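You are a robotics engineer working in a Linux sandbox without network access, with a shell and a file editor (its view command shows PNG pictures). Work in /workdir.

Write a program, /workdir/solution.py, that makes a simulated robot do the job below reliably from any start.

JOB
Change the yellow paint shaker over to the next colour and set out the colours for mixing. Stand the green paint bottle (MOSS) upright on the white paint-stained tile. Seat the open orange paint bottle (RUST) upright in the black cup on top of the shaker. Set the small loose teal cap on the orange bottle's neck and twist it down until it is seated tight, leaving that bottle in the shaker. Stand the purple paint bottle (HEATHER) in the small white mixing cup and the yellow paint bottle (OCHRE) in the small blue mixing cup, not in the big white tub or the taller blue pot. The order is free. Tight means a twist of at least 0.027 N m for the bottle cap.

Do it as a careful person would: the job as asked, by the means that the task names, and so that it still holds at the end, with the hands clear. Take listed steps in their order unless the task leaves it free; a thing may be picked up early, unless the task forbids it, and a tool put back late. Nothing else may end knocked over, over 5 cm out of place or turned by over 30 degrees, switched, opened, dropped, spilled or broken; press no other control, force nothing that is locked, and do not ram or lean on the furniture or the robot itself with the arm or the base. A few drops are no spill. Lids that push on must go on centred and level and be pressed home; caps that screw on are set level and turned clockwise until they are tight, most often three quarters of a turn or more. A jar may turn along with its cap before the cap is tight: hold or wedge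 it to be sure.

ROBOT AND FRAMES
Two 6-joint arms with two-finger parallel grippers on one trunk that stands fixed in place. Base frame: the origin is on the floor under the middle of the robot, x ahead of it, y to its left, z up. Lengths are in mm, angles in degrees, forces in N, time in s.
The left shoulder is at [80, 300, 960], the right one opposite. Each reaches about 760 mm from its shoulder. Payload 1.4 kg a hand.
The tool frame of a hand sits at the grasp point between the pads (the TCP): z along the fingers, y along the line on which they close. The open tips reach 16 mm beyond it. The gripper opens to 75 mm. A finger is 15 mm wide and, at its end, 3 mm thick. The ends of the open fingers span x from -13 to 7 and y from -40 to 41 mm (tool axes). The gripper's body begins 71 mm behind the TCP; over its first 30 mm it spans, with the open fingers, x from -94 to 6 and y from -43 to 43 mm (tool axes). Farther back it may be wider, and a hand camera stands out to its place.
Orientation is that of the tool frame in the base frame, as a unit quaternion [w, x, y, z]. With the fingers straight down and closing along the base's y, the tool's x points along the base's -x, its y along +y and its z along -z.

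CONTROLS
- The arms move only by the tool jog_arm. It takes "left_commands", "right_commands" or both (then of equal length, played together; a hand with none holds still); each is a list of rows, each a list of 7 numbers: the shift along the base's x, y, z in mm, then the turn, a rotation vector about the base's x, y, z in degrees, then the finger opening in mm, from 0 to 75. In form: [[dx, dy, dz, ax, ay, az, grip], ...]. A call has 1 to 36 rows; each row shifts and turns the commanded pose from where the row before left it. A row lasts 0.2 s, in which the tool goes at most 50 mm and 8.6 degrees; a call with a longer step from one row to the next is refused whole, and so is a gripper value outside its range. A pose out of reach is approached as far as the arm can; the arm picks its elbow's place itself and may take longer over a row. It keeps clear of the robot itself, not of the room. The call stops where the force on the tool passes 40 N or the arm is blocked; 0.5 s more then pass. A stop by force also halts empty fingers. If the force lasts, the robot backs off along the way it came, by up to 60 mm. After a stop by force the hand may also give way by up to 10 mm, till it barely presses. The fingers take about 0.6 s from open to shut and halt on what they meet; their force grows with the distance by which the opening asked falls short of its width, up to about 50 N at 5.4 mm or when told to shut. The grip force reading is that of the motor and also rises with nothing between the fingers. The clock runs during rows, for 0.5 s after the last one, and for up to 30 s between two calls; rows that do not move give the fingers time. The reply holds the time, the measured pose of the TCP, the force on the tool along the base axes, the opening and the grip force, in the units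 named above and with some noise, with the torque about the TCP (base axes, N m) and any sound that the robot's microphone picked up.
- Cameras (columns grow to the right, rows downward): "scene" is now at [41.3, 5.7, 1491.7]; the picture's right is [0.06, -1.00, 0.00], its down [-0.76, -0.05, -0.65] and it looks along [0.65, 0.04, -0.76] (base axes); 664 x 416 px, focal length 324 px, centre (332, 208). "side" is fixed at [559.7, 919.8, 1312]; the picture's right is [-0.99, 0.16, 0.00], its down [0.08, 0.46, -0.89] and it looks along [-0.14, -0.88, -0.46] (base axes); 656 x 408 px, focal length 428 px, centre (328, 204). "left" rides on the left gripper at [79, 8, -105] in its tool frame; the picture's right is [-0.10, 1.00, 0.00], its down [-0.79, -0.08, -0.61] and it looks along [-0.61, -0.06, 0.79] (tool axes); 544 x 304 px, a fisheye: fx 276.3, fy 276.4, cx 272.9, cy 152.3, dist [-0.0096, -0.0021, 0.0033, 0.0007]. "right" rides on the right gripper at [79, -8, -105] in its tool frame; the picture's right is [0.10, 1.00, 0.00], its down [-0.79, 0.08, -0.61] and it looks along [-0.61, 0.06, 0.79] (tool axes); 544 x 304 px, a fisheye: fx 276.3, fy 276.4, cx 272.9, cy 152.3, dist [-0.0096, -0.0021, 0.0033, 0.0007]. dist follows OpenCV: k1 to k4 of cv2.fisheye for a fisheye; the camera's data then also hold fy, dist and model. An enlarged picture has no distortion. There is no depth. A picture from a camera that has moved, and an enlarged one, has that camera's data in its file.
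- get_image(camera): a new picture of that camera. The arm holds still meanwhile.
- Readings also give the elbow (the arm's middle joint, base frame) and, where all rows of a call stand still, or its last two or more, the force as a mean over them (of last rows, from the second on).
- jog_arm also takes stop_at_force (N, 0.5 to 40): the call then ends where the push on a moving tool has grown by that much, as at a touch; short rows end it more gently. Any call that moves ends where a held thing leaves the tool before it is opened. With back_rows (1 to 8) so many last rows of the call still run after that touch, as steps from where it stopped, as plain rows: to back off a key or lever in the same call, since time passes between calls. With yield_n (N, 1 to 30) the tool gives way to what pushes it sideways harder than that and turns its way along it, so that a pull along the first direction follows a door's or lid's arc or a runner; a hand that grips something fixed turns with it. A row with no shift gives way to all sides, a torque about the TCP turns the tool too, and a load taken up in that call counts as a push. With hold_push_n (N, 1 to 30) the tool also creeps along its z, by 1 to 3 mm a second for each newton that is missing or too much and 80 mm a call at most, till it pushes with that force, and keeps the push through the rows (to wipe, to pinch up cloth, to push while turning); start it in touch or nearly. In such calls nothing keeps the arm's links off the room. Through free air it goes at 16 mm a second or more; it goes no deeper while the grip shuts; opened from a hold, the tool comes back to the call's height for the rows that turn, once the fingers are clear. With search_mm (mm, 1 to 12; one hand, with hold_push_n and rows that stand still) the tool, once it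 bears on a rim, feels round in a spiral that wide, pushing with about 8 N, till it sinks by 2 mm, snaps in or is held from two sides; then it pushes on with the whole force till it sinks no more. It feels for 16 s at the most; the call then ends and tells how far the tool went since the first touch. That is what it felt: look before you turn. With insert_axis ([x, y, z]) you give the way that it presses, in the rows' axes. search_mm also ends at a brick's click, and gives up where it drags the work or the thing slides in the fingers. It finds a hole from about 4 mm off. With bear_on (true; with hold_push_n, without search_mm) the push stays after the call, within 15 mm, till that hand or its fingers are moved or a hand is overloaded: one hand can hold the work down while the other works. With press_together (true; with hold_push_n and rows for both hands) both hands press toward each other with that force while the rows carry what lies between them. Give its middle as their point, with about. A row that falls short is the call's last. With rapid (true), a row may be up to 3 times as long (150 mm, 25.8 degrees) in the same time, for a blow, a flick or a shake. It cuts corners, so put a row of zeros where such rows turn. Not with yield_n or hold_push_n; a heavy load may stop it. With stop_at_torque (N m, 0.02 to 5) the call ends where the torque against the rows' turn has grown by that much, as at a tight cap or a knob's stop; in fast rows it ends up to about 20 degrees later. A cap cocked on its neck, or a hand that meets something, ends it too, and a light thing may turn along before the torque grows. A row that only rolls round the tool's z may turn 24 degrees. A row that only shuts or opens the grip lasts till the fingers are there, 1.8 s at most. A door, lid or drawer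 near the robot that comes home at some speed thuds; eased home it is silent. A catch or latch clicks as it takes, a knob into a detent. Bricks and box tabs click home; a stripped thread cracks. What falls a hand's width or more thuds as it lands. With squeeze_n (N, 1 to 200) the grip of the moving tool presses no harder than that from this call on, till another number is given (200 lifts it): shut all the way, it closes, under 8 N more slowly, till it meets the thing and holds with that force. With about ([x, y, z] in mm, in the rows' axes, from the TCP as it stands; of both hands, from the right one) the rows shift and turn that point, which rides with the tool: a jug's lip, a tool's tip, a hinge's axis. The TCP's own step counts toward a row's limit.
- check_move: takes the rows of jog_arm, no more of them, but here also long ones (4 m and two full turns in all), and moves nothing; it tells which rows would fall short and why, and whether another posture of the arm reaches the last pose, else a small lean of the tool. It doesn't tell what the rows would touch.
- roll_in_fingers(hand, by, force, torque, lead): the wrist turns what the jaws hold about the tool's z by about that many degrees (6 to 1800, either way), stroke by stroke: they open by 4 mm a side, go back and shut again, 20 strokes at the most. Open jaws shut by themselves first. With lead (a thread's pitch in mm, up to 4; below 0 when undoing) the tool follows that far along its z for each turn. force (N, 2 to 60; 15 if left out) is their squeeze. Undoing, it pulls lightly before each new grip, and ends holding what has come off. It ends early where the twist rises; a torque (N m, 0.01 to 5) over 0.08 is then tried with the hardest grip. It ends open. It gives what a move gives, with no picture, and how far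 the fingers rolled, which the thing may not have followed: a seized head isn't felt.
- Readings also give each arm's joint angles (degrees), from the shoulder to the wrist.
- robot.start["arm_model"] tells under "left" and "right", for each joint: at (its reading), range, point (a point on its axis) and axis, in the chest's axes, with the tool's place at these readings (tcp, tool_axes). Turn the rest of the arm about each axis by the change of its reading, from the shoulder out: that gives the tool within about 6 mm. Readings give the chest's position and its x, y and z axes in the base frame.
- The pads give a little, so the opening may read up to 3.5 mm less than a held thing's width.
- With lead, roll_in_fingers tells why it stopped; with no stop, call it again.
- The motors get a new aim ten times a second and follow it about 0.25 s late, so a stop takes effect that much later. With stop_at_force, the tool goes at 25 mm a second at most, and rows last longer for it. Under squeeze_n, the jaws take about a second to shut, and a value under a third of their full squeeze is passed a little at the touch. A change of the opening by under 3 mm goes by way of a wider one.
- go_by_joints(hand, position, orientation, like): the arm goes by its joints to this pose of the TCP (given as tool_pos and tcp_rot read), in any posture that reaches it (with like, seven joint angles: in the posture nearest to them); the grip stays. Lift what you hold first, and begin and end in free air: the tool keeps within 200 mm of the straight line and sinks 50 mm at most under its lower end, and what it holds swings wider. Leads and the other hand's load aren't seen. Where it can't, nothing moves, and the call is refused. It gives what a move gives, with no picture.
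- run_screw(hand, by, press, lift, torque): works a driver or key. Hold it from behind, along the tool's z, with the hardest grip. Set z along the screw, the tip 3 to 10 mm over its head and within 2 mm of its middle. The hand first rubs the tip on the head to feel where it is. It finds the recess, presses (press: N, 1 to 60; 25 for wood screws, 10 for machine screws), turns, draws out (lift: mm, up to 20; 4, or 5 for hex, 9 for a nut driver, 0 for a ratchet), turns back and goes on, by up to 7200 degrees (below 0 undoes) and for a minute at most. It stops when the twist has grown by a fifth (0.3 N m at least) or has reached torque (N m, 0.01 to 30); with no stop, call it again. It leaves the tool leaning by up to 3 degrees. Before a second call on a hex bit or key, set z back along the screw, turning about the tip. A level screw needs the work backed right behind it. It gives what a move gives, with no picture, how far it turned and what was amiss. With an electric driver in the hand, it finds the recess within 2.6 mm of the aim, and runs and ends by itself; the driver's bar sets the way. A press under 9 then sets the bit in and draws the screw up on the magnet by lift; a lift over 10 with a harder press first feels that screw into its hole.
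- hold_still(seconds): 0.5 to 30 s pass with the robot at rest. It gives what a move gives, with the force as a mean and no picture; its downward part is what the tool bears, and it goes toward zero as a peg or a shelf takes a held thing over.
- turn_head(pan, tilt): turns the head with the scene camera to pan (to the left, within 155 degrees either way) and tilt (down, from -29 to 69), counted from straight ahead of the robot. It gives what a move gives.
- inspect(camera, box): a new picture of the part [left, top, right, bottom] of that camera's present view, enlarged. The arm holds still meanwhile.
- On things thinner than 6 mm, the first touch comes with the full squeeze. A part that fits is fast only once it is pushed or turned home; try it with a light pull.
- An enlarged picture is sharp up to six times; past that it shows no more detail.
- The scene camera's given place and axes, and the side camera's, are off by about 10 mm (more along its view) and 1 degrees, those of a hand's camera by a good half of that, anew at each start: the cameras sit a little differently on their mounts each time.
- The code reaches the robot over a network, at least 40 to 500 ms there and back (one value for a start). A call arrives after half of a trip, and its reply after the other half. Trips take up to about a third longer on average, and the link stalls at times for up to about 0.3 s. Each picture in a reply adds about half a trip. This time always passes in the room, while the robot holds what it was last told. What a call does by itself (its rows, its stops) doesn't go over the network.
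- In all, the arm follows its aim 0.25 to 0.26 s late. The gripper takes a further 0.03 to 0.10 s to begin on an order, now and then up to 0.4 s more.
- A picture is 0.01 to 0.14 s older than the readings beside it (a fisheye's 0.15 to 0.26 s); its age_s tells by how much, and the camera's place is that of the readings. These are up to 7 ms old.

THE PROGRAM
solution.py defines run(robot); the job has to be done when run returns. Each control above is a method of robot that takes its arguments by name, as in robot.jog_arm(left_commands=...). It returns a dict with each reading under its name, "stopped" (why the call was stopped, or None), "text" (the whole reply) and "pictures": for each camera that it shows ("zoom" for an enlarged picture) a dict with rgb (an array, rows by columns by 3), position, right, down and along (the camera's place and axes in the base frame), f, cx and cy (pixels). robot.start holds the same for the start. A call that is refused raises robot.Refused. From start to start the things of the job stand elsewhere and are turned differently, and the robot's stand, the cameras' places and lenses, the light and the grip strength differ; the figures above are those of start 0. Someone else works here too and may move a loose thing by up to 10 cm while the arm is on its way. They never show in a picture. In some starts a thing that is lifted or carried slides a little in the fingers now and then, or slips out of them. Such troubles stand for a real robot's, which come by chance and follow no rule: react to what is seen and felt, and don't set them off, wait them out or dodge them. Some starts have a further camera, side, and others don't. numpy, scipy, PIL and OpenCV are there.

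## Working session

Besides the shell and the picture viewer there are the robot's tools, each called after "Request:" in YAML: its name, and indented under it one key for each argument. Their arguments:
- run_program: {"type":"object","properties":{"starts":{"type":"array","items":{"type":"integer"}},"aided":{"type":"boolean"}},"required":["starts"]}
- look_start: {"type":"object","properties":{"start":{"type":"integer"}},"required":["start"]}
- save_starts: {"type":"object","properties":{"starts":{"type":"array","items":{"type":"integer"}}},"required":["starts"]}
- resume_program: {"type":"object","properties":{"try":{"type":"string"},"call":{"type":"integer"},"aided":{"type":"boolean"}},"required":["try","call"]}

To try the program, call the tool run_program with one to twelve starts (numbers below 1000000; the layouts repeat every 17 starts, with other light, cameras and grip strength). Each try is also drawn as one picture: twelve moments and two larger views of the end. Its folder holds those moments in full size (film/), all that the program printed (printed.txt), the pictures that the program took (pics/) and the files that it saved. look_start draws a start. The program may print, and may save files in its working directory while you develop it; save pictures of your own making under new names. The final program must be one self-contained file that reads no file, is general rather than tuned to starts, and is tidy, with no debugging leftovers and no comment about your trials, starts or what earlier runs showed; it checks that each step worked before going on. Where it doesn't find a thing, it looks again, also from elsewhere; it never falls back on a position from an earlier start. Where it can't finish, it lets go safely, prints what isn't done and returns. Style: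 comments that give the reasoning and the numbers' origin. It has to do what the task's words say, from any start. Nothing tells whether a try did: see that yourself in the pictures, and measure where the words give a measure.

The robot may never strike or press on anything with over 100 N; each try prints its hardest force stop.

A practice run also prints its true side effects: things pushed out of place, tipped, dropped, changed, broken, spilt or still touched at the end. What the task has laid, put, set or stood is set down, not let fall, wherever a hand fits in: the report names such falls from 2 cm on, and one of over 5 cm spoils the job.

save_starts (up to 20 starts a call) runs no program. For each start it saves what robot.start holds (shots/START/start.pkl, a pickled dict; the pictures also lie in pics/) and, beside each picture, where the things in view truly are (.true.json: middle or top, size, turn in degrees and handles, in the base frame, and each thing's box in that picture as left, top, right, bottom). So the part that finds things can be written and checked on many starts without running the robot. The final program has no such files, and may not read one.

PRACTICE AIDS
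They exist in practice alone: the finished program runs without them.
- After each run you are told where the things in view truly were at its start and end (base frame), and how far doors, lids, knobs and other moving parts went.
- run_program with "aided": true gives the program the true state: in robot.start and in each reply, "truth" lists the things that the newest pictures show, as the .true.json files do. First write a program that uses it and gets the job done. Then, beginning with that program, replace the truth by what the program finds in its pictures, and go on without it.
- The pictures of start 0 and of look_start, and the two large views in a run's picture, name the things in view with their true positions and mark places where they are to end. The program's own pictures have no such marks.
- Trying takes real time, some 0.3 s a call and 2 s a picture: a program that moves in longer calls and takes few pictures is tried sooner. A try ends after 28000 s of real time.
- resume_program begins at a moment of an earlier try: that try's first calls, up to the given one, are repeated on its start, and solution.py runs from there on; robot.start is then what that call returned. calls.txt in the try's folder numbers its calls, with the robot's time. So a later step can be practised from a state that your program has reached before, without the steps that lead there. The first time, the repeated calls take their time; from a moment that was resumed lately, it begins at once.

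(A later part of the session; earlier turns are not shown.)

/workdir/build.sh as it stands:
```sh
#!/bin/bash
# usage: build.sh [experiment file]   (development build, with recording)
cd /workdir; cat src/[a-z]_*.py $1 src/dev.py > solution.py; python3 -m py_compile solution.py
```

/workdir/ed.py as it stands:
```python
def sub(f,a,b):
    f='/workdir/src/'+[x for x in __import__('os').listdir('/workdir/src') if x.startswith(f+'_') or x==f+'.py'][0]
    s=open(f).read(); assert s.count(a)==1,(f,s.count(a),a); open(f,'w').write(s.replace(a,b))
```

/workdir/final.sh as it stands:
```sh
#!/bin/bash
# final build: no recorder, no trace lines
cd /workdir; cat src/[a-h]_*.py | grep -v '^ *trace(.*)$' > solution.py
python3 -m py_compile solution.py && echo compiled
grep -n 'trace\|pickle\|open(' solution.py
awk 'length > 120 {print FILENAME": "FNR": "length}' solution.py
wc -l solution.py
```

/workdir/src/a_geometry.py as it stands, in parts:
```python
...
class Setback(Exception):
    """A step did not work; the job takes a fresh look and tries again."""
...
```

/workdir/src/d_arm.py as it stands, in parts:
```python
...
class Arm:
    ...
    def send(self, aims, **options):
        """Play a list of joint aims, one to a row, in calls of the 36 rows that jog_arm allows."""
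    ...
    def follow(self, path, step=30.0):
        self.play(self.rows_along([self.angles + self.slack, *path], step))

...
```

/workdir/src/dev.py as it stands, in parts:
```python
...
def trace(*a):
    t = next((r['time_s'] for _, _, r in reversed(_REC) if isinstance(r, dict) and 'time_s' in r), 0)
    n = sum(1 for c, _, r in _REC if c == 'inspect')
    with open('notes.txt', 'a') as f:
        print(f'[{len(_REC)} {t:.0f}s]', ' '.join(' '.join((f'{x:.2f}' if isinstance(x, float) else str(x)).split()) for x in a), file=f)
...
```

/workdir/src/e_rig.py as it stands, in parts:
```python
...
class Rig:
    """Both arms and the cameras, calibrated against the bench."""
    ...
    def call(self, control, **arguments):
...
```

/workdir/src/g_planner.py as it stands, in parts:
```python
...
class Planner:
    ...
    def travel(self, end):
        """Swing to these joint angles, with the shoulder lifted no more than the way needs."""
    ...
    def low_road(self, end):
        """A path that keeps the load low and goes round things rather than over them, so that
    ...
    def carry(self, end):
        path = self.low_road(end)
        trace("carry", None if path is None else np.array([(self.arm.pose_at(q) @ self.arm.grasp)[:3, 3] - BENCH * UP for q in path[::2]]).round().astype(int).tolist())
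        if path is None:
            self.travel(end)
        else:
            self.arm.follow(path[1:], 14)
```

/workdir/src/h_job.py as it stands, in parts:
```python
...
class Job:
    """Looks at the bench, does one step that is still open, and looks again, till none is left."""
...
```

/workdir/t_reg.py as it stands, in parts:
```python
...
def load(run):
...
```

View /workdir/v/a.png

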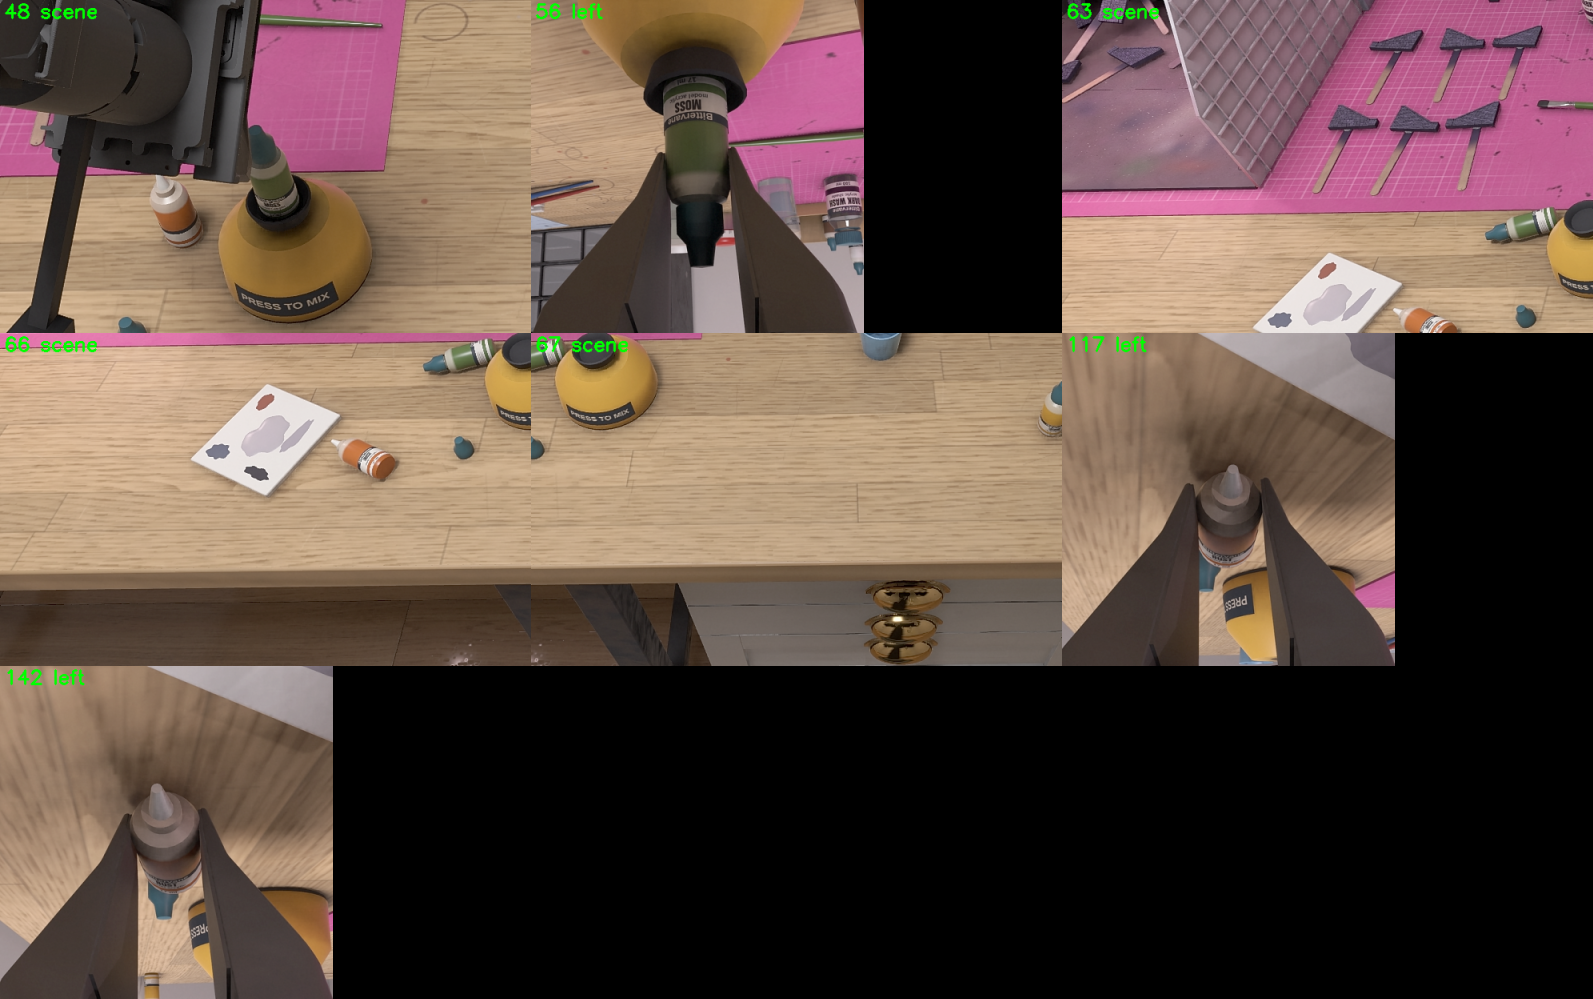

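```bash
cd /workdir && sed -n '/def angles_for/,$p' src/d_arm.py | sed -n '/# -- motion/,$p'
```

```text
    # -- motion

    def note(self, reply):
        """Take in new readings. The angles come in tenths of a degree, too coarse
        at arm's length, so they are trimmed to agree with the tool's position."""
        q = np.array(reply[self.side + "_joint angles"], float)[self.JOINTS]
        miss = reply[self.side + "_tool_pos"] - self.read_pose(q)[:3, 3]
        self.pass_through(q + np.linalg.pinv(self.jacobian(q)[:3], 0.03) @ miss)
        self.gap = reply[self.side + "_finger_gap"]

    def pass_through(self, q):
        """A link follows its motor only once the gear's play is taken up."""
        self.slack = np.clip(self.slack - (q - self.angles), -self.PLAY, self.PLAY)
        self.angles = q

    def jacobian(self, q):
        """The tool's shift and turn for a degree of each joint."""
        here, moved = self.read_pose(q), self.read_pose(q + 0.01 * np.eye(6))
        return np.c_[moved[:, :3, 3] - here[:3, 3], turn_vector(moved[:, :3, :3] @ here[:3, :3].T)].T / 0.01

    def send(self, aims, **options):
        """Play a list of joint aims, one to a row, in calls of the 36 rows that jog_arm allows."""
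        for k in range(0, len(aims), 36):
            poses = self.read_pose(np.vstack([self.aim, aims[k:k + 36]]))
            turns = turn_vector(poses[1:, :3, :3] @ poses[:-1, :3, :3].transpose(0, 2, 1))
            rows = np.c_[np.diff(poses[:, :3, 3], axis=0), turns, np.full(len(turns), self.opening)]
            reply = self.rig.call("jog_arm", **{self.side + "_commands": rows.tolist()}, **options)
            self.aim = np.array(aims[k:k + 36][-1])
            self.twist_stop = "torque grew" in (reply["stopped"] or "")
            if reply["stopped"]:
                for arm in self.rig.arms:  # after a stop both arms are aimed at where they stand
                    arm.aim = arm.angles.copy()
                if self.twist_stop:
                    return
                raise Setback(f"the {self.side} arm {reply['stopped']}")
            if np.linalg.norm(poses[-1, :3, 3] - reply[self.side + "_tool_pos"]) > 22:  # friction leaves up to 14
                raise Setback(f"the {self.side} arm fell short")

    def rows_along(self, path, step):
        """Cut a path through joint angles into rows of `step` mm or 6.5 degrees (of the 8.6 that
        a row may turn, the rest being for the lead), slower at both ends so that nothing jerks."""
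        path = np.array(path)
        fine = np.vstack([np.linspace(a, b, 20, endpoint=False) for a, b in zip(path, path[1:])] + [path[-1]])
        poses = self.read_pose(fine)
        shifts = np.linalg.norm(np.diff(poses[:, :3, 3], axis=0), axis=1)
        turns = np.linalg.norm(turn_vector(poses[1:, :3, :3] @ poses[:-1, :3, :3].transpose(0, 2, 1)), axis=1)
        rows = np.r_[0, np.cumsum(np.maximum(shifts / step, turns / 6.5) + 1e-9)]
        speed = np.ones(int(np.ceil(rows[-1])) + 2)
        speed[0], speed[-2:] = 0.5, (0.7, 0.3)
        marks = np.cumsum(speed) / speed.sum() * rows[-1]
        return np.array([np.interp(marks, rows, joint) for joint in fine.T]).T

    def follow(self, path, step=30.0):
        self.play(self.rows_along([self.angles + self.slack, *path], step))

    def play(self, rows, **options):
        """Go through joint angles, one to a row, each joint aimed ahead by what it trails."""
        start = self.angles + self.slack
        lead = np.clip((self.aim - self.angles) / self.TRAIL, -1, 1)
        slack, aims = self.slack, []
        for row, move in zip(rows, np.diff(np.vstack([start, rows]), axis=0)):
            lead = np.clip(lead + move / 0.1, -1, 1)
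            slack = np.clip(slack - move / 0.1 * self.PLAY, -self.PLAY, self.PLAY)
            aims.append(row - slack + lead * self.TRAIL)
        for row in rows[:-3]:
            self.pass_through(row)
        goal = rows[-1] - slack
        self.send(aims if options else [*aims, *self.eased(aims[-1], goal)], **options)
        if len(rows) >= 8 and not options:
            self.infer_aim(goal, 0.25 * (np.abs(lead) == 1))

    def infer_aim(self, wanted, trust):
        """The robot never tells its aim, and the sum of all rows drifts. Where the joints end shows it."""
        self.aim = self.aim + trust * np.clip(self.angles - wanted, -self.TRAIL, self.TRAIL)

    @staticmethod
    def eased(aim, goal):
        """Two last aims: a joint left straining against its friction would slip on later."""
        return [aim, goal + 0.3 * (aim - goal)]

    def line_to(self, goal, start=None):
        """Joint angles along the straight line to a pose."""
        start = self.pose if start is None else start
        shift = goal[:3, 3] - start[:3, 3]
        swing = turn_vector(goal[:3, :3] @ start[:3, :3].T)
        count = 2 + int(max(np.linalg.norm(shift) / 12, np.linalg.norm(swing) / 6))
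        part = np.linspace(0, 1, count)[1:, None]
        return self.angles_for(make_pose(start[:3, 3] + part * shift, turn(part * swing) @ start[:3, :3]))

    def glide(self, goal, step=10.0):
        path = self.line_to(goal)
        if self.leeway(path).min() < 0.5:
            raise Setback(f"the {self.side} arm cannot reach along that line")
        self.follow(path, step)

    def draw_back(self, start, by):
        """From a pose at or near the present one, back off along the fingers as far as the arm can."""
        path = self.line_to(backed(start, by), start)
        path = path[np.minimum.accumulate(self.leeway(path)) > 0.5]
        if len(path):
            self.follow(path, 11)

    def settle(self, goal, within=(0.8, 1.2), tries=10):
        """Trim the tool's place until it is `within` (sideways, in height) of the goal.

        The joints stick and then jump by 0.1 to 0.4 degrees, so only those that have
        something to gain are moved.
        """
        for k in range(tries + 1):
            pose = self.pose
            miss = np.r_[goal[:3, 3] - pose[:3, 3], turn_vector(goal[:3, :3] @ pose[:3, :3].T)]
            if np.hypot(*miss[:2]) < within[0] and abs(miss[2]) < within[1] and np.abs(miss[3:]).max() < 1.2:
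                return True
            if k == tries:
                return False
            weight = 1 / np.array([within[0], within[0], within[1], 0.9, 0.9, 0.9])
            move = fewest_joints(self.jacobian(self.angles) * weight[:, None], miss * weight)
            way, before = np.sign(move), self.angles
            slack = np.where(way == 0, self.slack, -way * self.PLAY)
            wanted = before + move + self.slack - slack
            aim = wanted + np.where(way == 0, 0.5 * (self.aim - before), way * self.TRAIL)
            self.send([aim, *self.eased(aim, wanted)])
            self.infer_aim(wanted, 0.6 * np.abs(way))

    def set_jaws(self, opening, squeeze=200):
        self.opening = opening
        self.send([self.aim] * 2, squeeze_n=squeeze)


def fewest_joints(jacobian, miss):
    """The joint moves that best remove a miss, when each joint moved adds its own scatter."""
    best, best_cost = None, np.inf
    for choice in range(1, 64):
        used = (choice >> np.arange(6)) % 2 == 1
        part = jacobian[:, used]
        move = np.zeros(6)
        move[used] = np.linalg.solve(part.T @ part + 0.05 * np.eye(used.sum()), part.T @ miss)
        cost = ((jacobian @ move - miss) ** 2).sum() + ((0.1 * part) ** 2).sum()
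        if cost < best_cost:
            best, best_cost = move, cost
    return best
```

```bash
cd /workdir && python3 - <<'E'
from ed import sub
sub('d','''            reply = self.rig.call("jog_arm", **{self.side + "_commands": rows.tolist()}, **options)
''','''            gap, reply = self.gap, self.rig.call("jog_arm", **{self.side + "_commands": rows.tolist()}, **options)
''')
sub('d','''                raise Setback(f"the {self.side} arm fell short")
''','''                raise Setback(f"the {self.side} arm fell short")
            # Jaws that lose a bottle may catch its 8 mm narrower cap with no stop, and would drag it along.
            if self.load is not None and self.gap < gap - 2.5:
                raise Setback(f"the {self.load.name} has slipped in the jaws")
''')
sub('g','''    def carry(self, end):
        path = self.low_road(end)
''','''    def carry(self, end):
        """Carry the load in legs of some 5 cm, feeling before each whether it still sits in the jaws."""
        arm, path = self.arm, self.low_road(end)
''')
sub('g','''        if path is None:
            self.travel(end)
        else:
            self.arm.follow(path[1:], 14)''','''        arm.send([arm.aim])
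        if path is None:
            return self.travel(end)
        for leg in np.array_split(path[1:], (len(path) + 2) // 4):
            arm.follow(leg, 14)''')
E
./build.sh; grep -l "held thing left" runs/*/printed.txt runs/*/notes.txt | cut -d/ -f2 | sort -u | tr '\n' ' '
```

```text
011_start0 014_start6 015_start10 016_start14 016_start6 017_start25 019_start32 019_start33 019_start34 019_start35 019_start36 019_start37 019_start38 019_start39 020_start33 022_start3039 023_start9004 024_start9004 026_start9012 027_start20004 029_start624521 
```

Request:
run_program:
  starts: [624521,20004,9004,3039]
  aided: true

```text
start 624521: the program ran to its end; ended at 560 s after 329 calls; force stops 0; side effects: none; picture: runs/030_start624521/film.png
truly, at the start (base frame, mm): paint bottle middle [520.0, 200.0, 900.0], turned -90.0 degrees; palette tile middle [477.0, 501.0, 803.0], turned -24.0 degrees; paint bottle middle [545.0, 284.0, 834.0], turned 160.0 degrees; paint shaker cup top [520.0, 200.0, 866.0], turned -90.0 degrees; paint bottle middle [480.0, -350.0, 834.0], turned -90.0 degrees; mixing cup middle [471.0, -272.0, 821.0], turned -163.0 degrees; paint bottle middle [480.0, -210.0, 834.0], turned -90.0 degrees; mixing cup middle [586.0, -45.0, 821.0], turned 17.0 degrees; bottle cap middle [480.0, -350.0, 863.0], turned -90.0 degrees; bottle cap middle [480.0, -210.0, 863.0], turned -90.0 degrees; bottle cap middle [460.0, 300.0, 811.0], turned -90.0 degrees; bottle cap middle [520.0, 200.0, 929.0], turned -90.0 degrees; top bench drawer unit drawer middle [643.0, -80.0, 623.0], slid to 0.0 (shut 0.0, open 475.0); shaker cup middle [520.0, 200.0, 865.0], slid to -0.0 (shut 0.0, open 4.0); paint shaker middle [520.0, 200.0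, 828.0], turned -90.0 degrees
truly, at the end (base frame, mm): paint bottle middle [475.0, 500.0, 841.0], turned -54.0 degrees; palette tile middle [477.0, 501.0, 803.0], turned -24.0 degrees; paint bottle middle [519.0, 203.0, 900.0], turned 179.0 degrees; paint shaker cup top [520.0, 200.0, 866.0], turned -90.0 degrees; paint bottle middle [469.0, -273.0, 838.0], turned -79.0 degrees; mixing cup middle [471.0, -272.0, 821.0], turned -163.0 degrees; paint bottle middle [586.0, -46.0, 838.0], turned -139.0 degrees; mixing cup middle [586.0, -45.0, 821.0], turned 17.0 degrees; bottle cap middle [475.0, 500.0, 870.0], turned -54.0 degrees
truly, parts that move: top bench drawer unit drawer slides from 0 (shut) to 475 (open) mm: 0 at the start, 0 to 0 on the way, 0 at the end; shaker cup slides from 0 (shut) to 4 (open) mm: -0 at the start, -0 to -0 on the way, -0 at the end; second bench drawer unit drawer slides from 0 (shut) to 475 (open) mm: 0 at the start, 0 to 0 on the way, 0 at the end
The cap turned by 381 degrees and then held against 0.08 N m.
The job is done.

start 20004: the program ran to its end; ended at 551 s after 335 calls; force stops 0; side effects: none; picture: runs/030_start20004/film.png
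truly, at the start (base frame, mm): paint bottle middle [520.0, 200.0, 900.0], turned -90.0 degrees; palette tile middle [501.0, 427.0, 803.0], turned 67.0 degrees; paint bottle middle [511.0, 282.0, 834.0], turned 50.0 degrees; paint shaker cup top [520.0, 200.0, 866.0], turned -90.0 degrees; paint bottle middle [480.0, -350.0, 834.0], turned -90.0 degrees; mixing cup middle [673.0, -385.0, 821.0], turned -107.0 degrees; paint bottle middle [480.0, -210.0, 834.0], turned -90.0 degrees; mixing cup middle [663.0, -184.0, 821.0], turned 48.0 degrees; bottle cap middle [520.0, 200.0, 929.0], turned -90.0 degrees; bottle cap middle [460.0, 300.0, 811.0], turned -90.0 degrees; shaker cup middle [520.0, 200.0, 865.0], slid to -0.0 (shut 0.0, open 4.0); bottle cap middle [480.0, -210.0, 863.0], turned -90.0 degrees; paint shaker middle [520.0, 200.0, 828.0], turned -90.0 degrees; bottle cap middle [480.0, -350.0, 863.0], turned -90.0 degrees
truly, at the end (base frame, mm): paint bottle middle [499.0, 426.0, 841.0], turned -63.0 degrees; palette tile middle [501.0, 427.0, 803.0], turned 67.0 degrees; paint bottle middle [520.0, 203.0, 900.0], turned 100.0 degrees; paint shaker cup top [520.0, 200.0, 866.0], turned -90.0 degrees; paint bottle middle [672.0, -386.0, 838.0], turned -89.0 degrees; mixing cup middle [673.0, -385.0, 821.0], turned -107.0 degrees; paint bottle middle [661.0, -184.0, 838.0], turned -91.0 degrees; mixing cup middle [663.0, -184.0, 821.0], turned 48.0 degrees; bottle cap middle [499.0, 426.0, 870.0], turned -63.0 degrees
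truly, parts that move: shaker cup slides from 0 (shut) to 4 (open) mm: -0 at the start, -0 to 0.1 on the way, -0 at the end; top bench drawer unit drawer slides from 0 (shut) to 475 (open) mm: 0 at the start, 0 to 0 on the way, 0 at the end; second bench drawer unit drawer slides from 0 (shut) to 475 (open) mm: 0 at the start, 0 to 0 on the way, 0 at the end
The cap turned by 362 degrees and then held against 0.08 N m.
The job is done.

start 9004: the program ran to its end; ended at 666 s after 344 calls; force stops 0; side effects: none; picture: runs/030_start9004/film.png
truly, at the start (base frame, mm): paint bottle middle [520.0, 200.0, 900.0], turned -90.0 degrees; palette tile middle [483.0, 455.0, 803.0], turned -32.0 degrees; paint bottle middle [514.0, 319.0, 834.0], turned -161.0 degrees; paint shaker cup top [520.0, 200.0, 866.0], turned -90.0 degrees; paint bottle middle [480.0, -350.0, 834.0], turned -90.0 degrees; mixing cup middle [491.0, -278.0, 821.0], turned 112.0 degrees; paint bottle middle [480.0, -210.0, 834.0], turned -90.0 degrees; mixing cup middle [689.0, -130.0, 821.0], turned -59.0 degrees; bottle cap middle [480.0, -350.0, 863.0], turned -90.0 degrees; bottle cap middle [480.0, -210.0, 863.0], turned -90.0 degrees; bottle cap middle [460.0, 300.0, 811.0], turned -90.0 degrees; bottle cap middle [520.0, 200.0, 929.0], turned -90.0 degrees; top bench drawer unit drawer middle [643.0, -80.0, 623.0], slid to 0.0 (shut 0.0, open 475.0); shaker cup middle [520.0, 200.0, 865.0], slid to -0.0 (shut 0.0, open 4.0); paint shaker middle [520.0, 200.0, 828.0], turned -90.0 degrees
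truly, at the end (base frame, mm): paint bottle middle [479.0, 453.0, 841.0], turned -61.0 degrees; palette tile middle [483.0, 455.0, 803.0], turned -32.0 degrees; paint bottle middle [517.0, 201.0, 900.0], turned -171.0 degrees; paint shaker cup top [520.0, 200.0, 866.0], turned -90.0 degrees; paint bottle middle [490.0, -277.0, 838.0], turned -79.0 degrees; mixing cup middle [491.0, -278.0, 821.0], turned 112.0 degrees; paint bottle middle [684.0, -131.0, 838.0], turned -81.0 degrees; mixing cup middle [687.0, -130.0, 821.0], turned -58.0 degrees; bottle cap middle [479.0, 453.0, 870.0], turned -61.0 degrees
truly, parts that move: top bench drawer unit drawer slides from 0 (shut) to 475 (open) mm: 0 at the start, 0 to 0 on the way, 0 at the end; shaker cup slides from 0 (shut) to 4 (open) mm: -0 at the start, -0 to 0.1 on the way, -0 at the end; second bench drawer unit drawer slides from 0 (shut) to 475 (open) mm: 0 at the start, 0 to 0 on the way, 0 at the end
The cap turned by 364 degrees and then held against 0.08 N m.
The job is done.

start 3039: the program ran to its end; ended at 513 s after 300 calls; force stops 0; side effects: none; picture: runs/030_start3039/film.png
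truly, at the start (base frame, mm): paint bottle middle [520.0, 150.0, 900.0], turned -90.0 degrees; palette tile middle [460.0, 437.0, 803.0], turned 108.0 degrees; paint bottle middle [528.0, 284.0, 834.0], turned -140.0 degrees; paint shaker cup top [520.0, 150.0, 866.0], turned -90.0 degrees; paint bottle middle [480.0, -400.0, 834.0], turned -90.0 degrees; mixing cup middle [630.0, -341.0, 821.0], turned -100.0 degrees; paint bottle middle [480.0, -260.0, 834.0], turned -90.0 degrees; mixing cup middle [557.0, -265.0, 821.0], turned 148.0 degrees; bottle cap middle [460.0, 250.0, 811.0], turned -90.0 degrees; bottle cap middle [520.0, 150.0, 929.0], turned -90.0 degrees; shaker cup middle [520.0, 150.0, 865.0], slid to -0.0 (shut 0.0, open 4.0); bottle cap middle [480.0, -260.0, 863.0], turned -90.0 degrees; paint shaker middle [520.0, 150.0, 828.0], turned -90.0 degrees; bottle cap middle [480.0, -400.0, 863.0], turned -90.0 degrees
truly, at the end (base frame, mm): paint bottle middle [457.0, 437.0, 841.0], turned -54.0 degrees; palette tile middle [460.0, 437.0, 803.0], turned 108.0 degrees; paint bottle middle [517.0, 152.0, 900.0], turned -163.0 degrees; paint shaker cup top [520.0, 150.0, 866.0], turned -90.0 degrees; paint bottle middle [628.0, -341.0, 838.0], turned -89.0 degrees; mixing cup middle [630.0, -341.0, 821.0], turned -100.0 degrees; paint bottle middle [556.0, -265.0, 838.0], turned -91.0 degrees; mixing cup middle [557.0, -265.0, 821.0], turned 148.0 degrees; bottle cap middle [457.0, 437.0, 870.0], turned -54.0 degrees
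truly, parts that move: shaker cup slides from 0 (shut) to 4 (open) mm: -0 at the start, -0 to 0.2 on the way, -0 at the end; second bench drawer unit drawer slides from 0 (shut) to 475 (open) mm: 0 at the start, 0 to 0 on the way, 0 at the end
The cap turned by 360 degrees and then held against 0.08 N m.
The job is done.
```

```bash
cd /workdir && cat > exp_catch.py <<'E'

# dev experiment: let each bottle fall and catch it again by its cap, in the lift or in a leg of the carry
import os as _os
_rng = np.random.default_rng(int(_os.urandom(3).hex(), 16))
_todo = {"green": 0, "orange": int(_rng.choice([0, 2])), "purple": int(_rng.choice([0, 2])), "yellow": int(_rng.choice([0, 2]))}
_call = Rig.call
def _hacked(self, control, **k):
    for arm in self.arms:
        key = arm.side + '_commands'
        if key in k and arm.load is not None and arm.load.colour in _todo:
            name = arm.load.colour; _todo[name] -= 1
            if _todo[name] < 0:
                del _todo[name]; rows = k[key]
                n = int(_rng.integers(2, 6)) if abs(sum(r[2] for r in rows)) > 15 else int(_rng.integers(0, 4))
                rows[n:n] = [[0.0] * 6 + [29.0], [0.0] * 7, [0.0] * 7]
                trace("CATCH", name, n, len(rows))
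    return _call(self, control, **k)
Rig.call = _hacked
_init = Job.__init__
def _init2(self, robot):
    _init(self, robot); del self.steps[2:4]
Job.__init__ = _init2
E
./build.sh exp_catch.py
```

```text
(no output)
```

Request:
run_program:
  starts: [318581,433435,919925,66310]
  aided: true

```text
start 318581: the program ran to its end; ended at 449 s after 278 calls; force stops 0; side effects: none; picture: runs/031_start318581/film.png
truly, at the start (base frame, mm): paint bottle middle [520.0, 150.0, 900.0], turned -90.0 degrees; palette tile middle [436.0, 447.0, 803.0], turned 161.0 degrees; paint bottle middle [539.0, 321.0, 834.0], turned -29.0 degrees; paint shaker cup top [520.0, 150.0, 866.0], turned -90.0 degrees; paint bottle middle [480.0, -400.0, 834.0], turned -90.0 degrees; mixing cup middle [563.0, -339.0, 821.0], turned 23.0 degrees; paint bottle middle [480.0, -260.0, 834.0], turned -90.0 degrees; mixing cup middle [517.0, -118.0, 821.0], turned 35.0 degrees; bottle cap middle [480.0, -260.0, 863.0], turned -90.0 degrees; bottle cap middle [460.0, 250.0, 811.0], turned -90.0 degrees; bottle cap middle [520.0, 150.0, 929.0], turned -90.0 degrees; shaker cup middle [520.0, 150.0, 865.0], slid to -0.0 (shut 0.0, open 4.0); bottle cap middle [480.0, -400.0, 863.0], turned -90.0 degrees; paint shaker middle [520.0, 150.0, 828.0], turned -90.0 degrees
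truly, at the end (base frame, mm): paint bottle middle [434.0, 446.0, 841.0], turned -48.0 degrees; palette tile middle [436.0, 447.0, 803.0], turned 161.0 degrees; paint bottle middle [522.0, 151.0, 900.0], turned 21.0 degrees; paint shaker cup top [520.0, 150.0, 866.0], turned -90.0 degrees; paint bottle middle [565.0, -338.0, 838.0], turned -77.0 degrees; mixing cup middle [563.0, -339.0, 821.0], turned 23.0 degrees; paint bottle middle [516.0, -120.0, 838.0], turned -81.0 degrees; mixing cup middle [517.0, -118.0, 821.0], turned 35.0 degrees; bottle cap middle [434.0, 446.0, 870.0], turned -48.0 degrees
truly, parts that move: shaker cup slides from 0 (shut) to 4 (open) mm: -0 at the start, -0 to -0 on the way, -0 at the end; top bench drawer unit drawer slides from 0 (shut) to 475 (open) mm: 0 at the start, 0 to 0 on the way, 0 at the end; second bench drawer unit drawer slides from 0 (shut) to 475 (open) mm: 0 at the start, 0 to 0 on the way, 0 at the end
Setback while trying to seat the orange bottle in the shaker: the orange bottle has slipped in the jaws.
Setback while trying to stand the purple bottle in the white cup: the purple bottle has slipped in the jaws.
The job is done.

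start 433435: the program ran to its end; ended at 590 s after 325 calls; force stops 0; side effects: none; picture: runs/031_start433435/film.png
truly, at the start (base frame, mm): paint bottle middle [520.0, 150.0, 900.0], turned -90.0 degrees; palette tile middle [479.0, 389.0, 803.0], turned -90.0 degrees; paint bottle middle [555.0, 286.0, 834.0], turned 98.0 degrees; paint shaker cup top [520.0, 150.0, 866.0], turned -90.0 degrees; paint bottle middle [480.0, -400.0, 834.0], turned -90.0 degrees; mixing cup middle [581.0, -397.0, 821.0], turned -69.0 degrees; paint bottle middle [480.0, -260.0, 834.0], turned -90.0 degrees; mixing cup middle [720.0, -229.0, 821.0], turned -42.0 degrees; bottle cap middle [460.0, 250.0, 811.0], turned -90.0 degrees; bottle cap middle [520.0, 150.0, 929.0], turned -90.0 degrees; shaker cup middle [520.0, 150.0, 865.0], slid to -0.0 (shut 0.0, open 4.0); bottle cap middle [480.0, -260.0, 863.0], turned -90.0 degrees; paint shaker middle [520.0, 150.0, 828.0], turned -90.0 degrees; bottle cap middle [480.0, -400.0, 863.0], turned -90.0 degrees
truly, at the end (base frame, mm): paint bottle middle [477.0, 388.0, 841.0], turned -58.0 degrees; palette tile middle [479.0, 389.0, 803.0], turned -90.0 degrees; paint bottle middle [519.0, 149.0, 900.0], turned 78.0 degrees; paint shaker cup top [520.0, 150.0, 866.0], turned -90.0 degrees; paint bottle middle [578.0, -396.0, 838.0], turned -87.0 degrees; mixing cup middle [580.0, -397.0, 821.0], turned -69.0 degrees; paint bottle middle [718.0, -229.0, 838.0], turned -96.0 degrees; mixing cup middle [720.0, -229.0, 821.0], turned -42.0 degrees; bottle cap middle [477.0, 388.0, 870.0], turned -58.0 degrees
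truly, parts that move: shaker cup slides from 0 (shut) to 4 (open) mm: -0 at the start, -0 to -0 on the way, -0 at the end; top bench drawer unit drawer slides from 0 (shut) to 475 (open) mm: 0 at the start, 0 to 0 on the way, 0 at the end; second bench drawer unit drawer slides from 0 (shut) to 475 (open) mm: 0 at the start, 0 to 0 on the way, 0 at the end
Setback while trying to seat the orange bottle in the shaker: the orange bottle has slipped in the jaws.
Setback while trying to stand the purple bottle in the white cup: the purple bottle has slipped in the jaws.
Setback while trying to stand the purple bottle in the white cup: the purple bottle has slipped in the jaws.
Setback while trying to stand the yellow bottle in the blue cup: the yellow bottle has slipped in the jaws.
Setback while trying to stand the yellow bottle in the blue cup: the yellow bottle has slipped in the jaws.
The job is done.

start 919925: the program ran to its end; ended at 596 s after 332 calls; force stops 0; side effects: none; picture: runs/031_start919925/film.png
truly, at the start (base frame, mm): paint bottle middle [520.0, 200.0, 900.0], turned -90.0 degrees; palette tile middle [506.0, 527.0, 803.0], turned -151.0 degrees; paint bottle middle [552.0, 292.0, 834.0], turned 168.0 degrees; paint shaker cup top [520.0, 200.0, 866.0], turned -90.0 degrees; paint bottle middle [480.0, -350.0, 834.0], turned -90.0 degrees; mixing cup middle [596.0, -343.0, 821.0], turned -58.0 degrees; paint bottle middle [480.0, -210.0, 834.0], turned -90.0 degrees; mixing cup middle [471.0, -88.0, 821.0], turned 97.0 degrees; bottle cap middle [460.0, 300.0, 811.0], turned -90.0 degrees; bottle cap middle [480.0, -350.0, 863.0], turned -90.0 degrees; bottle cap middle [480.0, -210.0, 863.0], turned -90.0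 degrees; shaker cup middle [520.0, 200.0, 865.0], slid to -0.0 (shut 0.0, open 4.0); bottle cap middle [520.0, 200.0, 929.0], turned -90.0 degrees; paint shaker middle [520.0, 200.0, 828.0], turned -90.0 degrees; left-hand brick wing wall middle [695.0, 426.0, 806.0], turned -87.0 degrees; flat paintbrush middle [755.0, 260.0, 806.0], turned 86.0 degrees
truly, at the end (base frame, mm): paint bottle middle [505.0, 527.0, 841.0], turned -50.0 degrees; palette tile middle [506.0, 527.0, 803.0], turned -151.0 degrees; paint bottle middle [520.0, 200.0, 900.0], turned -77.0 degrees; paint shaker cup top [520.0, 200.0, 866.0], turned -90.0 degrees; paint bottle middle [598.0, -344.0, 838.0], turned 150.0 degrees; mixing cup middle [596.0, -343.0, 821.0], turned -58.0 degrees; paint bottle middle [469.0, -87.0, 838.0], turned -65.0 degrees; mixing cup middle [471.0, -88.0, 821.0], turned 97.0 degrees; bottle cap middle [505.0, 527.0, 870.0], turned -50.0 degrees; bottle cap middle [453.0, 315.0, 811.0], turned -90.0 degrees
truly, parts that move: shaker cup slides from 0 (shut) to 4 (open) mm: -0 at the start, -0 to -0 on the way, -0 at the end; top bench drawer unit drawer slides from 0 (shut) to 475 (open) mm: 0 at the start, 0 to 0 on the way, 0 at the end; second bench drawer unit drawer slides from 0 (shut) to 475 (open) mm: 0 at the start, 0 to 0 on the way, 0 at the end
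Setback while trying to seat the orange bottle in the shaker: the orange bottle has slipped in the jaws.
Setback while trying to seat the orange bottle in the shaker: the orange bottle is no longer properly in the hand.
Setback while trying to stand the purple bottle in the white cup: the purple bottle has slipped in the jaws.
Setback while trying to stand the yellow bottle in the blue cup: the yellow bottle has slipped in the jaws.
The job is done.

start 66310: the program ran to its end; ended at 506 s after 332 calls; force stops 0; side effects: none; picture: runs/031_start66310/film.png
truly, at the start (base frame, mm): paint bottle middle [520.0, 150.0, 900.0], turned -90.0 degrees; palette tile middle [492.0, 457.0, 803.0], turned 174.0 degrees; paint bottle middle [552.0, 249.0, 834.0], turned 155.0 degrees; paint shaker cup top [520.0, 150.0, 866.0], turned -90.0 degrees; paint bottle middle [480.0, -400.0, 834.0], turned -90.0 degrees; mixing cup middle [572.0, -365.0, 821.0], turned -1.0 degrees; paint bottle middle [480.0, -260.0, 834.0], turned -90.0 degrees; mixing cup middle [628.0, -267.0, 821.0], turned -59.0 degrees; bottle cap middle [480.0, -260.0, 863.0], turned -90.0 degrees; bottle cap middle [480.0, -400.0, 863.0], turned -90.0 degrees; bottle cap middle [460.0, 250.0, 811.0], turned -90.0 degrees; bottle cap middle [520.0, 150.0, 929.0], turned -90.0 degrees; shaker cup middle [520.0, 150.0, 865.0], slid to -0.0 (shut 0.0, open 4.0); paint shaker middle [520.0, 150.0, 828.0], turned -90.0 degrees
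truly, at the end (base frame, mm): paint bottle middle [491.0, 457.0, 841.0], turned -43.0 degrees; palette tile middle [492.0, 457.0, 803.0], turned 174.0 degrees; paint bottle middle [519.0, 150.0, 900.0], turned 135.0 degrees; paint shaker cup top [520.0, 150.0, 866.0], turned -90.0 degrees; paint bottle middle [571.0, -365.0, 838.0], turned -86.0 degrees; mixing cup middle [571.0, -365.0, 821.0], turned 0.0 degrees; paint bottle middle [626.0, -267.0, 838.0], turned -101.0 degrees; mixing cup middle [628.0, -267.0, 821.0], turned -59.0 degrees; bottle cap middle [491.0, 457.0, 870.0], turned -43.0 degrees
truly, parts that move: shaker cup slides from 0 (shut) to 4 (open) mm: -0 at the start, -0 to -0 on the way, -0 at the end; second bench drawer unit drawer slides from 0 (shut) to 475 (open) mm: 0 at the start, 0 to 0 on the way, 0 at the end
Setback while trying to stand the green bottle on the tile: the green bottle has slipped in the jaws.
Setback while trying to stand the purple bottle in the white cup: the purple bottle has slipped in the jaws.
Setback while trying to stand the yellow bottle in the blue cup: the yellow bottle has slipped in the jaws.
The job is done.
```

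```bash
cd /workdir && for s in 433435 919925; do echo == $s; grep -h "CATCH\|SETBACK\|in hand\|TRUTH\|STEP\|gripped" runs/031_start$s/notes.txt | sed -n '5,$p' | sed 's/ bottle//; s/ [0-9]*s\]/]/; s/cap\[[^ ]*//g; s/SETBACK the/SB/; s/STEP .*/STEP/' | grep -v "TRUTH *$" | cut -c1-70 | tr '\n' ';' ; echo; done; grep -h -A4 "CATCH green" runs/031_start318581/notes.txt | cut -c1-120
```

```text
== 433435
[56] gripped green [ 0.24 -0.04 0.99] 24.40;[57] TRUTH[520,149,901]t1y-90 ;[57] in hand green 1.58 [ 0.89 0.3 -0.58] 1.26 24.40;[57] CATCH green 3 12;[65] TRUTH[476,386,852]t1y-58 ;[67] in hand green 1.47 [ -0.49 -0.35 -12.89] 0.41 24.00;[73] TRUTH[477,389,852]t1y-58 ;[73] in hand green 1.46 [-0.06 -0.04 -0.17] 0.10 24.00;[80] TRUTH[477,388,841]t0y-58 ;[87] STEP;[97] gripped orange [0.99 0.04 0.56] 24.00;[98] TRUTH[555,286,835]t0y99;[98] in hand orange 1.47 [ 0.26 -0.02 -0.41] 1.25 24.00;[98] CATCH orange 5 11;[99] SB orange has slipped in the jaws;[101] TRUTH[552,285,835]t1y98;[101] in hand orange 1.49 [ -1.21 -0.4 -21. ] 0.46 11.20;[105] TRUTH[552,285,834]t0y98;[112] STEP;[121] gripped orange [ 0.08 -0.51 -0. ] 24.00;[122] TRUTH[552,286,835]t0y98;[122] in hand orange 1.42 [ 0.68 -0.22 -0.48] 1.55 24.00;[128] TRUTH[518,151,931]t2y79;[130] in hand orange 1.45 [ 0.32 -0.1 -2.81] 0.63 24.00;[133] TRUTH[518,150,913]t1y78;[133] in hand orange 1.44 [-0.31 0.14 -0.05] 0.72 24.00;[140] TRUTH[519,149,900]t0y78;[147] STEP;[157] gripped purple [-0.02 -0.3 -0.3 ] 24.00;[158] TRUTH[480,-400,835]t0y-90;[158] in hand purple 1.56 [ 0.8 -0.05 0.19] 0.22 24.00;[159] SB purple has slipped in the jaws;[161] TRUTH[476,-399,835]t1y-88 ;[161] in hand purple 1.57 [ -0.14 0.38 -19.86] 0.84 20.00;[165] TRUTH[475,-399,834]t0y-88 ;[172] STEP;[184] gripped purple [-0.35 0.12 0.42] 24.00;[185] TRUTH[475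,-399,835]t0y-88;[185] in hand purple 1.60 [ 0.95 -0.34 -0.24] 0.33 24.00;[185] CATCH purple 4 11;[186] SB purple has slipped in the jaws;[188] TRUTH[472,-398,836]t0y-87 ;[188] in hand purple 1.59 [ -0.41 0.09 -19.14] 0.43 20.00;[192] TRUTH[472,-398,834]t0y-87 ;[199] STEP;[208] gripped yellow [-0.43 -0.83 -0.34] 24.00;[209] TRUTH[480,-259,834]t0y-90 ;[209] in hand yellow 1.50 [1.05 0.06 0.11] 0.30 24.00;[210] SB yellow has slipped in the jaws;[212] TRUTH[481,-259,835]t0y-96 ;[212] in hand yellow 1.63 [ 1.81 0.01 -22.16] 0.63 16.40;[216] TRUTH[481,-260,834]t0y-96;[223] STEP;[232] gripped yellow [-0.83 0.02 -0.04] 24.00;[233] in hand yellow 1.50 [1.02 0.05 0.35] 0.46 24.00;[233] CATCH yellow 4 11;[234] SB yellow has slipped in the jaws;[236] TRUTH[478,-260,836]t1y-96 ;[236] in hand yellow 1.62 [ -2.02 -0.4 -19.2 ] 0.39 20.00;[240] TRUTH[477,-260,834]t0y-96;[247] STEP;[256] gripped purple [0.89 0.03 0.55] 24.00;[257] TRUTH[472,-399,835]t0y-87;[257] in hand purple 1.59 [ 1.36 -0.35 0.43] 0.29 24.00;[263] TRUTH[578,-396,893]t1y-87 ;[265] in hand purple 1.61 [-0.13 -0.01 -0.06] 0.36 24.00;[268] TRUTH[578,-397,856]t0y-87 ;[268] in hand purple 1.50 [-0.11 -0.01 0.02] 0.04 24.00;[278] TRUTH[578,-396,838]t0y-87 cup[580,-397,821]t0y-69;[285] STEP;[294] gripped yellow [0.64 0.3 0.18] 24.00;[295] TRUTH[477,-260,835]t0y-96;[295] in hand yellow 1.56 [0.38 0.06 0.1 ] 0.76 24.00;[303] TRUTH[716,-230,892]t0y-96 ;[305] in hand yellow 1.48 [-0.05 -0.08 0. ] 0.19 24.00;[308] TRUTH[718,-229,860]t0y-96 ;[308] in hand yellow 1.41 [-0.21 -0.08 -0.01] 0.29 24.00;[318] TRUTH[718,-229,838]t0y-96;
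== 919925
[57] gripped green [-0.31 -0.28 -0.04] 24.30;[58] TRUTH[520,201,900]t0y-90 ;[58] in hand green 1.57 [ 0.28 -0.27 0.45] 0.38 24.30;[58] CATCH green 4 12;[68] TRUTH[502,525,845]t1y-50 ;[70] in hand green 1.36 [ -1.24 -0.17 -17.4 ] 1.24 23.80;[76] TRUTH[505,526,851]t0y-50 ;[76] in hand green 1.43 [-0.26 -0.1 -0.2 ] 0.62 23.80;[83] TRUTH[505,527,841]t0y-50 ;[90] STEP;[100] gripped orange [ 0.14 -0.48 0.5 ] 24.00;[101] TRUTH[552,293,835]t0y168;[101] in hand orange 1.29 [-0.43 -0.1 0.23] 1.05 24.00;[103] CATCH orange 4 14;[104] SB orange has slipped in the jaws;[109] TRUTH[476,278,813]t90y87 ;[116] STEP;[125] gripped orange [ 0.45 0.66 -0.5 ] 24.00;[126] TRUTH[476,278,812]t90y87;[126] in hand orange 0.74 [ 0.2 0.25 -0.07] 0.55 24.00;[126] SB orange is no longer properly in the hand;[128] in hand orange 0.78 [0.06 0.26 0.02] 0.57 24.00;[141] TRUTH[407,298,813]t90y-1;[148] STEP;[159] gripped purple [ 0.84 0.31 -0.45] 24.30;[160] in hand purple 1.55 [0.48 0.44 0.13] 0.66 24.30;[160] CATCH purple 5 11;[161] SB purple has slipped in the jaws;[166] TRUTH[437,-350,813]t90y-90 ;[173] STEP;[182] gripped purple [-0.16 -0.04 -0.5 ] 17.00;[183] TRUTH[437,-349,813]t90y-90 ;[183] in hand purple 0.83 [ 1.19 0.51 -0.25] 0.84 17.00;[190] TRUTH[597,-345,894]t1y153 ;[192] TRUTH[597,-344,894]t1y153;[192] in hand purple 1.02 [ 0.08 -0.18 0.57] 0.12 17.00;[201] TRUTH[596,-343,848]t0y152 ;[201] in hand purple 1.08 [-0.66 0.2 -0.65] 0.91 17.00;[210] TRUTH[598,-344,838]t0y150;[217] STEP;[227] gripped yellow [ 0.31 -0.07 -0.11] 24.00;[228] TRUTH[480,-210,835]t0y-90;[228] in hand yellow 1.51 [0.34 0.28 0.07] 0.06 24.00;[230] CATCH yellow 1 11;[231] SB yellow has slipped in the jaws;[233] TRUTH[473,-162,842]t0y-90 ;[233] in hand yellow 1.49 [ 0.2 0.09 -20.92] 1.70 20.00;[244] TRUTH[400,-144,834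]t0y-75;[251] STEP;[266] gripped yellow [0.57 0.2 0.44] 24.00;[267] TRUTH[401,-143,835]t0y-75 ;[267] in hand yellow 1.51 [ 0.43 -0.62 0.29] 0.18 24.00;[272] TRUTH[468,-87,891]t0y-65 ;[274] in hand yellow 1.58 [-0.06 0.04 -0.05] 0.29 24.00;[279] TRUTH[470,-87,855]t0y-65 ;[279] in hand yellow 1.52 [0.06 0.13 0.05] 0.19 24.00;[287] TRUTH[469,-87,838]t0y-65;[294] STEP;[304] gripped orange [-0.23 -0.18 0.36] 24.00;[305] TRUTH[407,298,812]t90y-1;[305] in hand orange 1.72 [ 0.06 0.6 -1.43] 0.28 24.00;[312] TRUTH[519,199,933]t0y-77;[314] in hand orange 1.28 [-0.36 0.14 0.03] 0.18 24.00;[318] TRUTH[521,199,912]t0y-77;[318] in hand orange 1.26 [ 0.39 -0.07 -0.15] 0.35 24.00;[325] TRUTH[520,200,900]t0y-77;
[58 126s] CATCH green 2 12
[59 130s] carry [[512, 163, 91], [504, 190, 92], [496, 216, 82], [488, 243, 42], [479, 269, 32], [471, 296, 32], [463, 3
[67 146s] TRUTH bottle[432,446,858]t0y-48 cap[432,446,886]t0y-48
[67 146s] confirm tile 1.87 [ 0.04 -0.4 0. ] 0.00 0.82 col 1.00
[68 146s] reg left [-0.17 0.37 0.68]
```

```bash
cd /workdir && ./final.sh; python3 lint.py; cp solution.py old/final_032.py; sed -n 1,50p solution.py
```

```text
compiled
1985 solution.py
unused def run 1977
unused local hides eye
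unused local face eye
"""Change the paint shaker over to RUST and set the other colours out for mixing.

The cap fits its neck to about a millimetre, while the robot's readings are off by a centimetre
and several degrees. So the program first calibrates the head camera and both arms against the
bench's wood grain. It finds each thing by fitting its shape to the pictures, and checks it with
the hand's camera on the way in. After every step it surveys the bench again and decides from
what it sees, not from what it meant to do, which step is next. That also mends what has slipped
or has been moved by someone else.

Units are mm, degrees, N and s. A pose is a 4 x 4 matrix in the base frame.
"""
from collections import namedtuple
from contextlib import suppress
from copy import copy
from functools import cached_property, partial
from itertools import combinations, groupby, islice, product
from operator import itemgetter

import cv2
import numpy as np
from scipy.ndimage import binary_erosion, gaussian_filter1d, grey_closing, maximum_filter1d
from scipy.spatial import ConvexHull, Delaunay, KDTree
from scipy.spatial.transform import Rotation

# The bench top is the level from which all heights are counted. The calibration
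# moves cameras and arms to agree with it, so the figure is only a first guess.
BENCH = 800.0
UP = np.array([0.0, 0.0, 1.0])
first = itemgetter(0)


class Setback(Exception):
    """A step did not work; the job takes a fresh look and tries again."""


# ---------------------------------------------------------------- geometry

def turn(vector):
    return Rotation.from_rotvec(vector, degrees=True).as_matrix()


def turn_vector(matrix):
    return Rotation.from_matrix(matrix).as_rotvec(degrees=True)


def unit(v):
    return v / np.linalg.norm(v, axis=-1, keepdims=True)


def make_pose(position, rotation=np.eye(3)):
```

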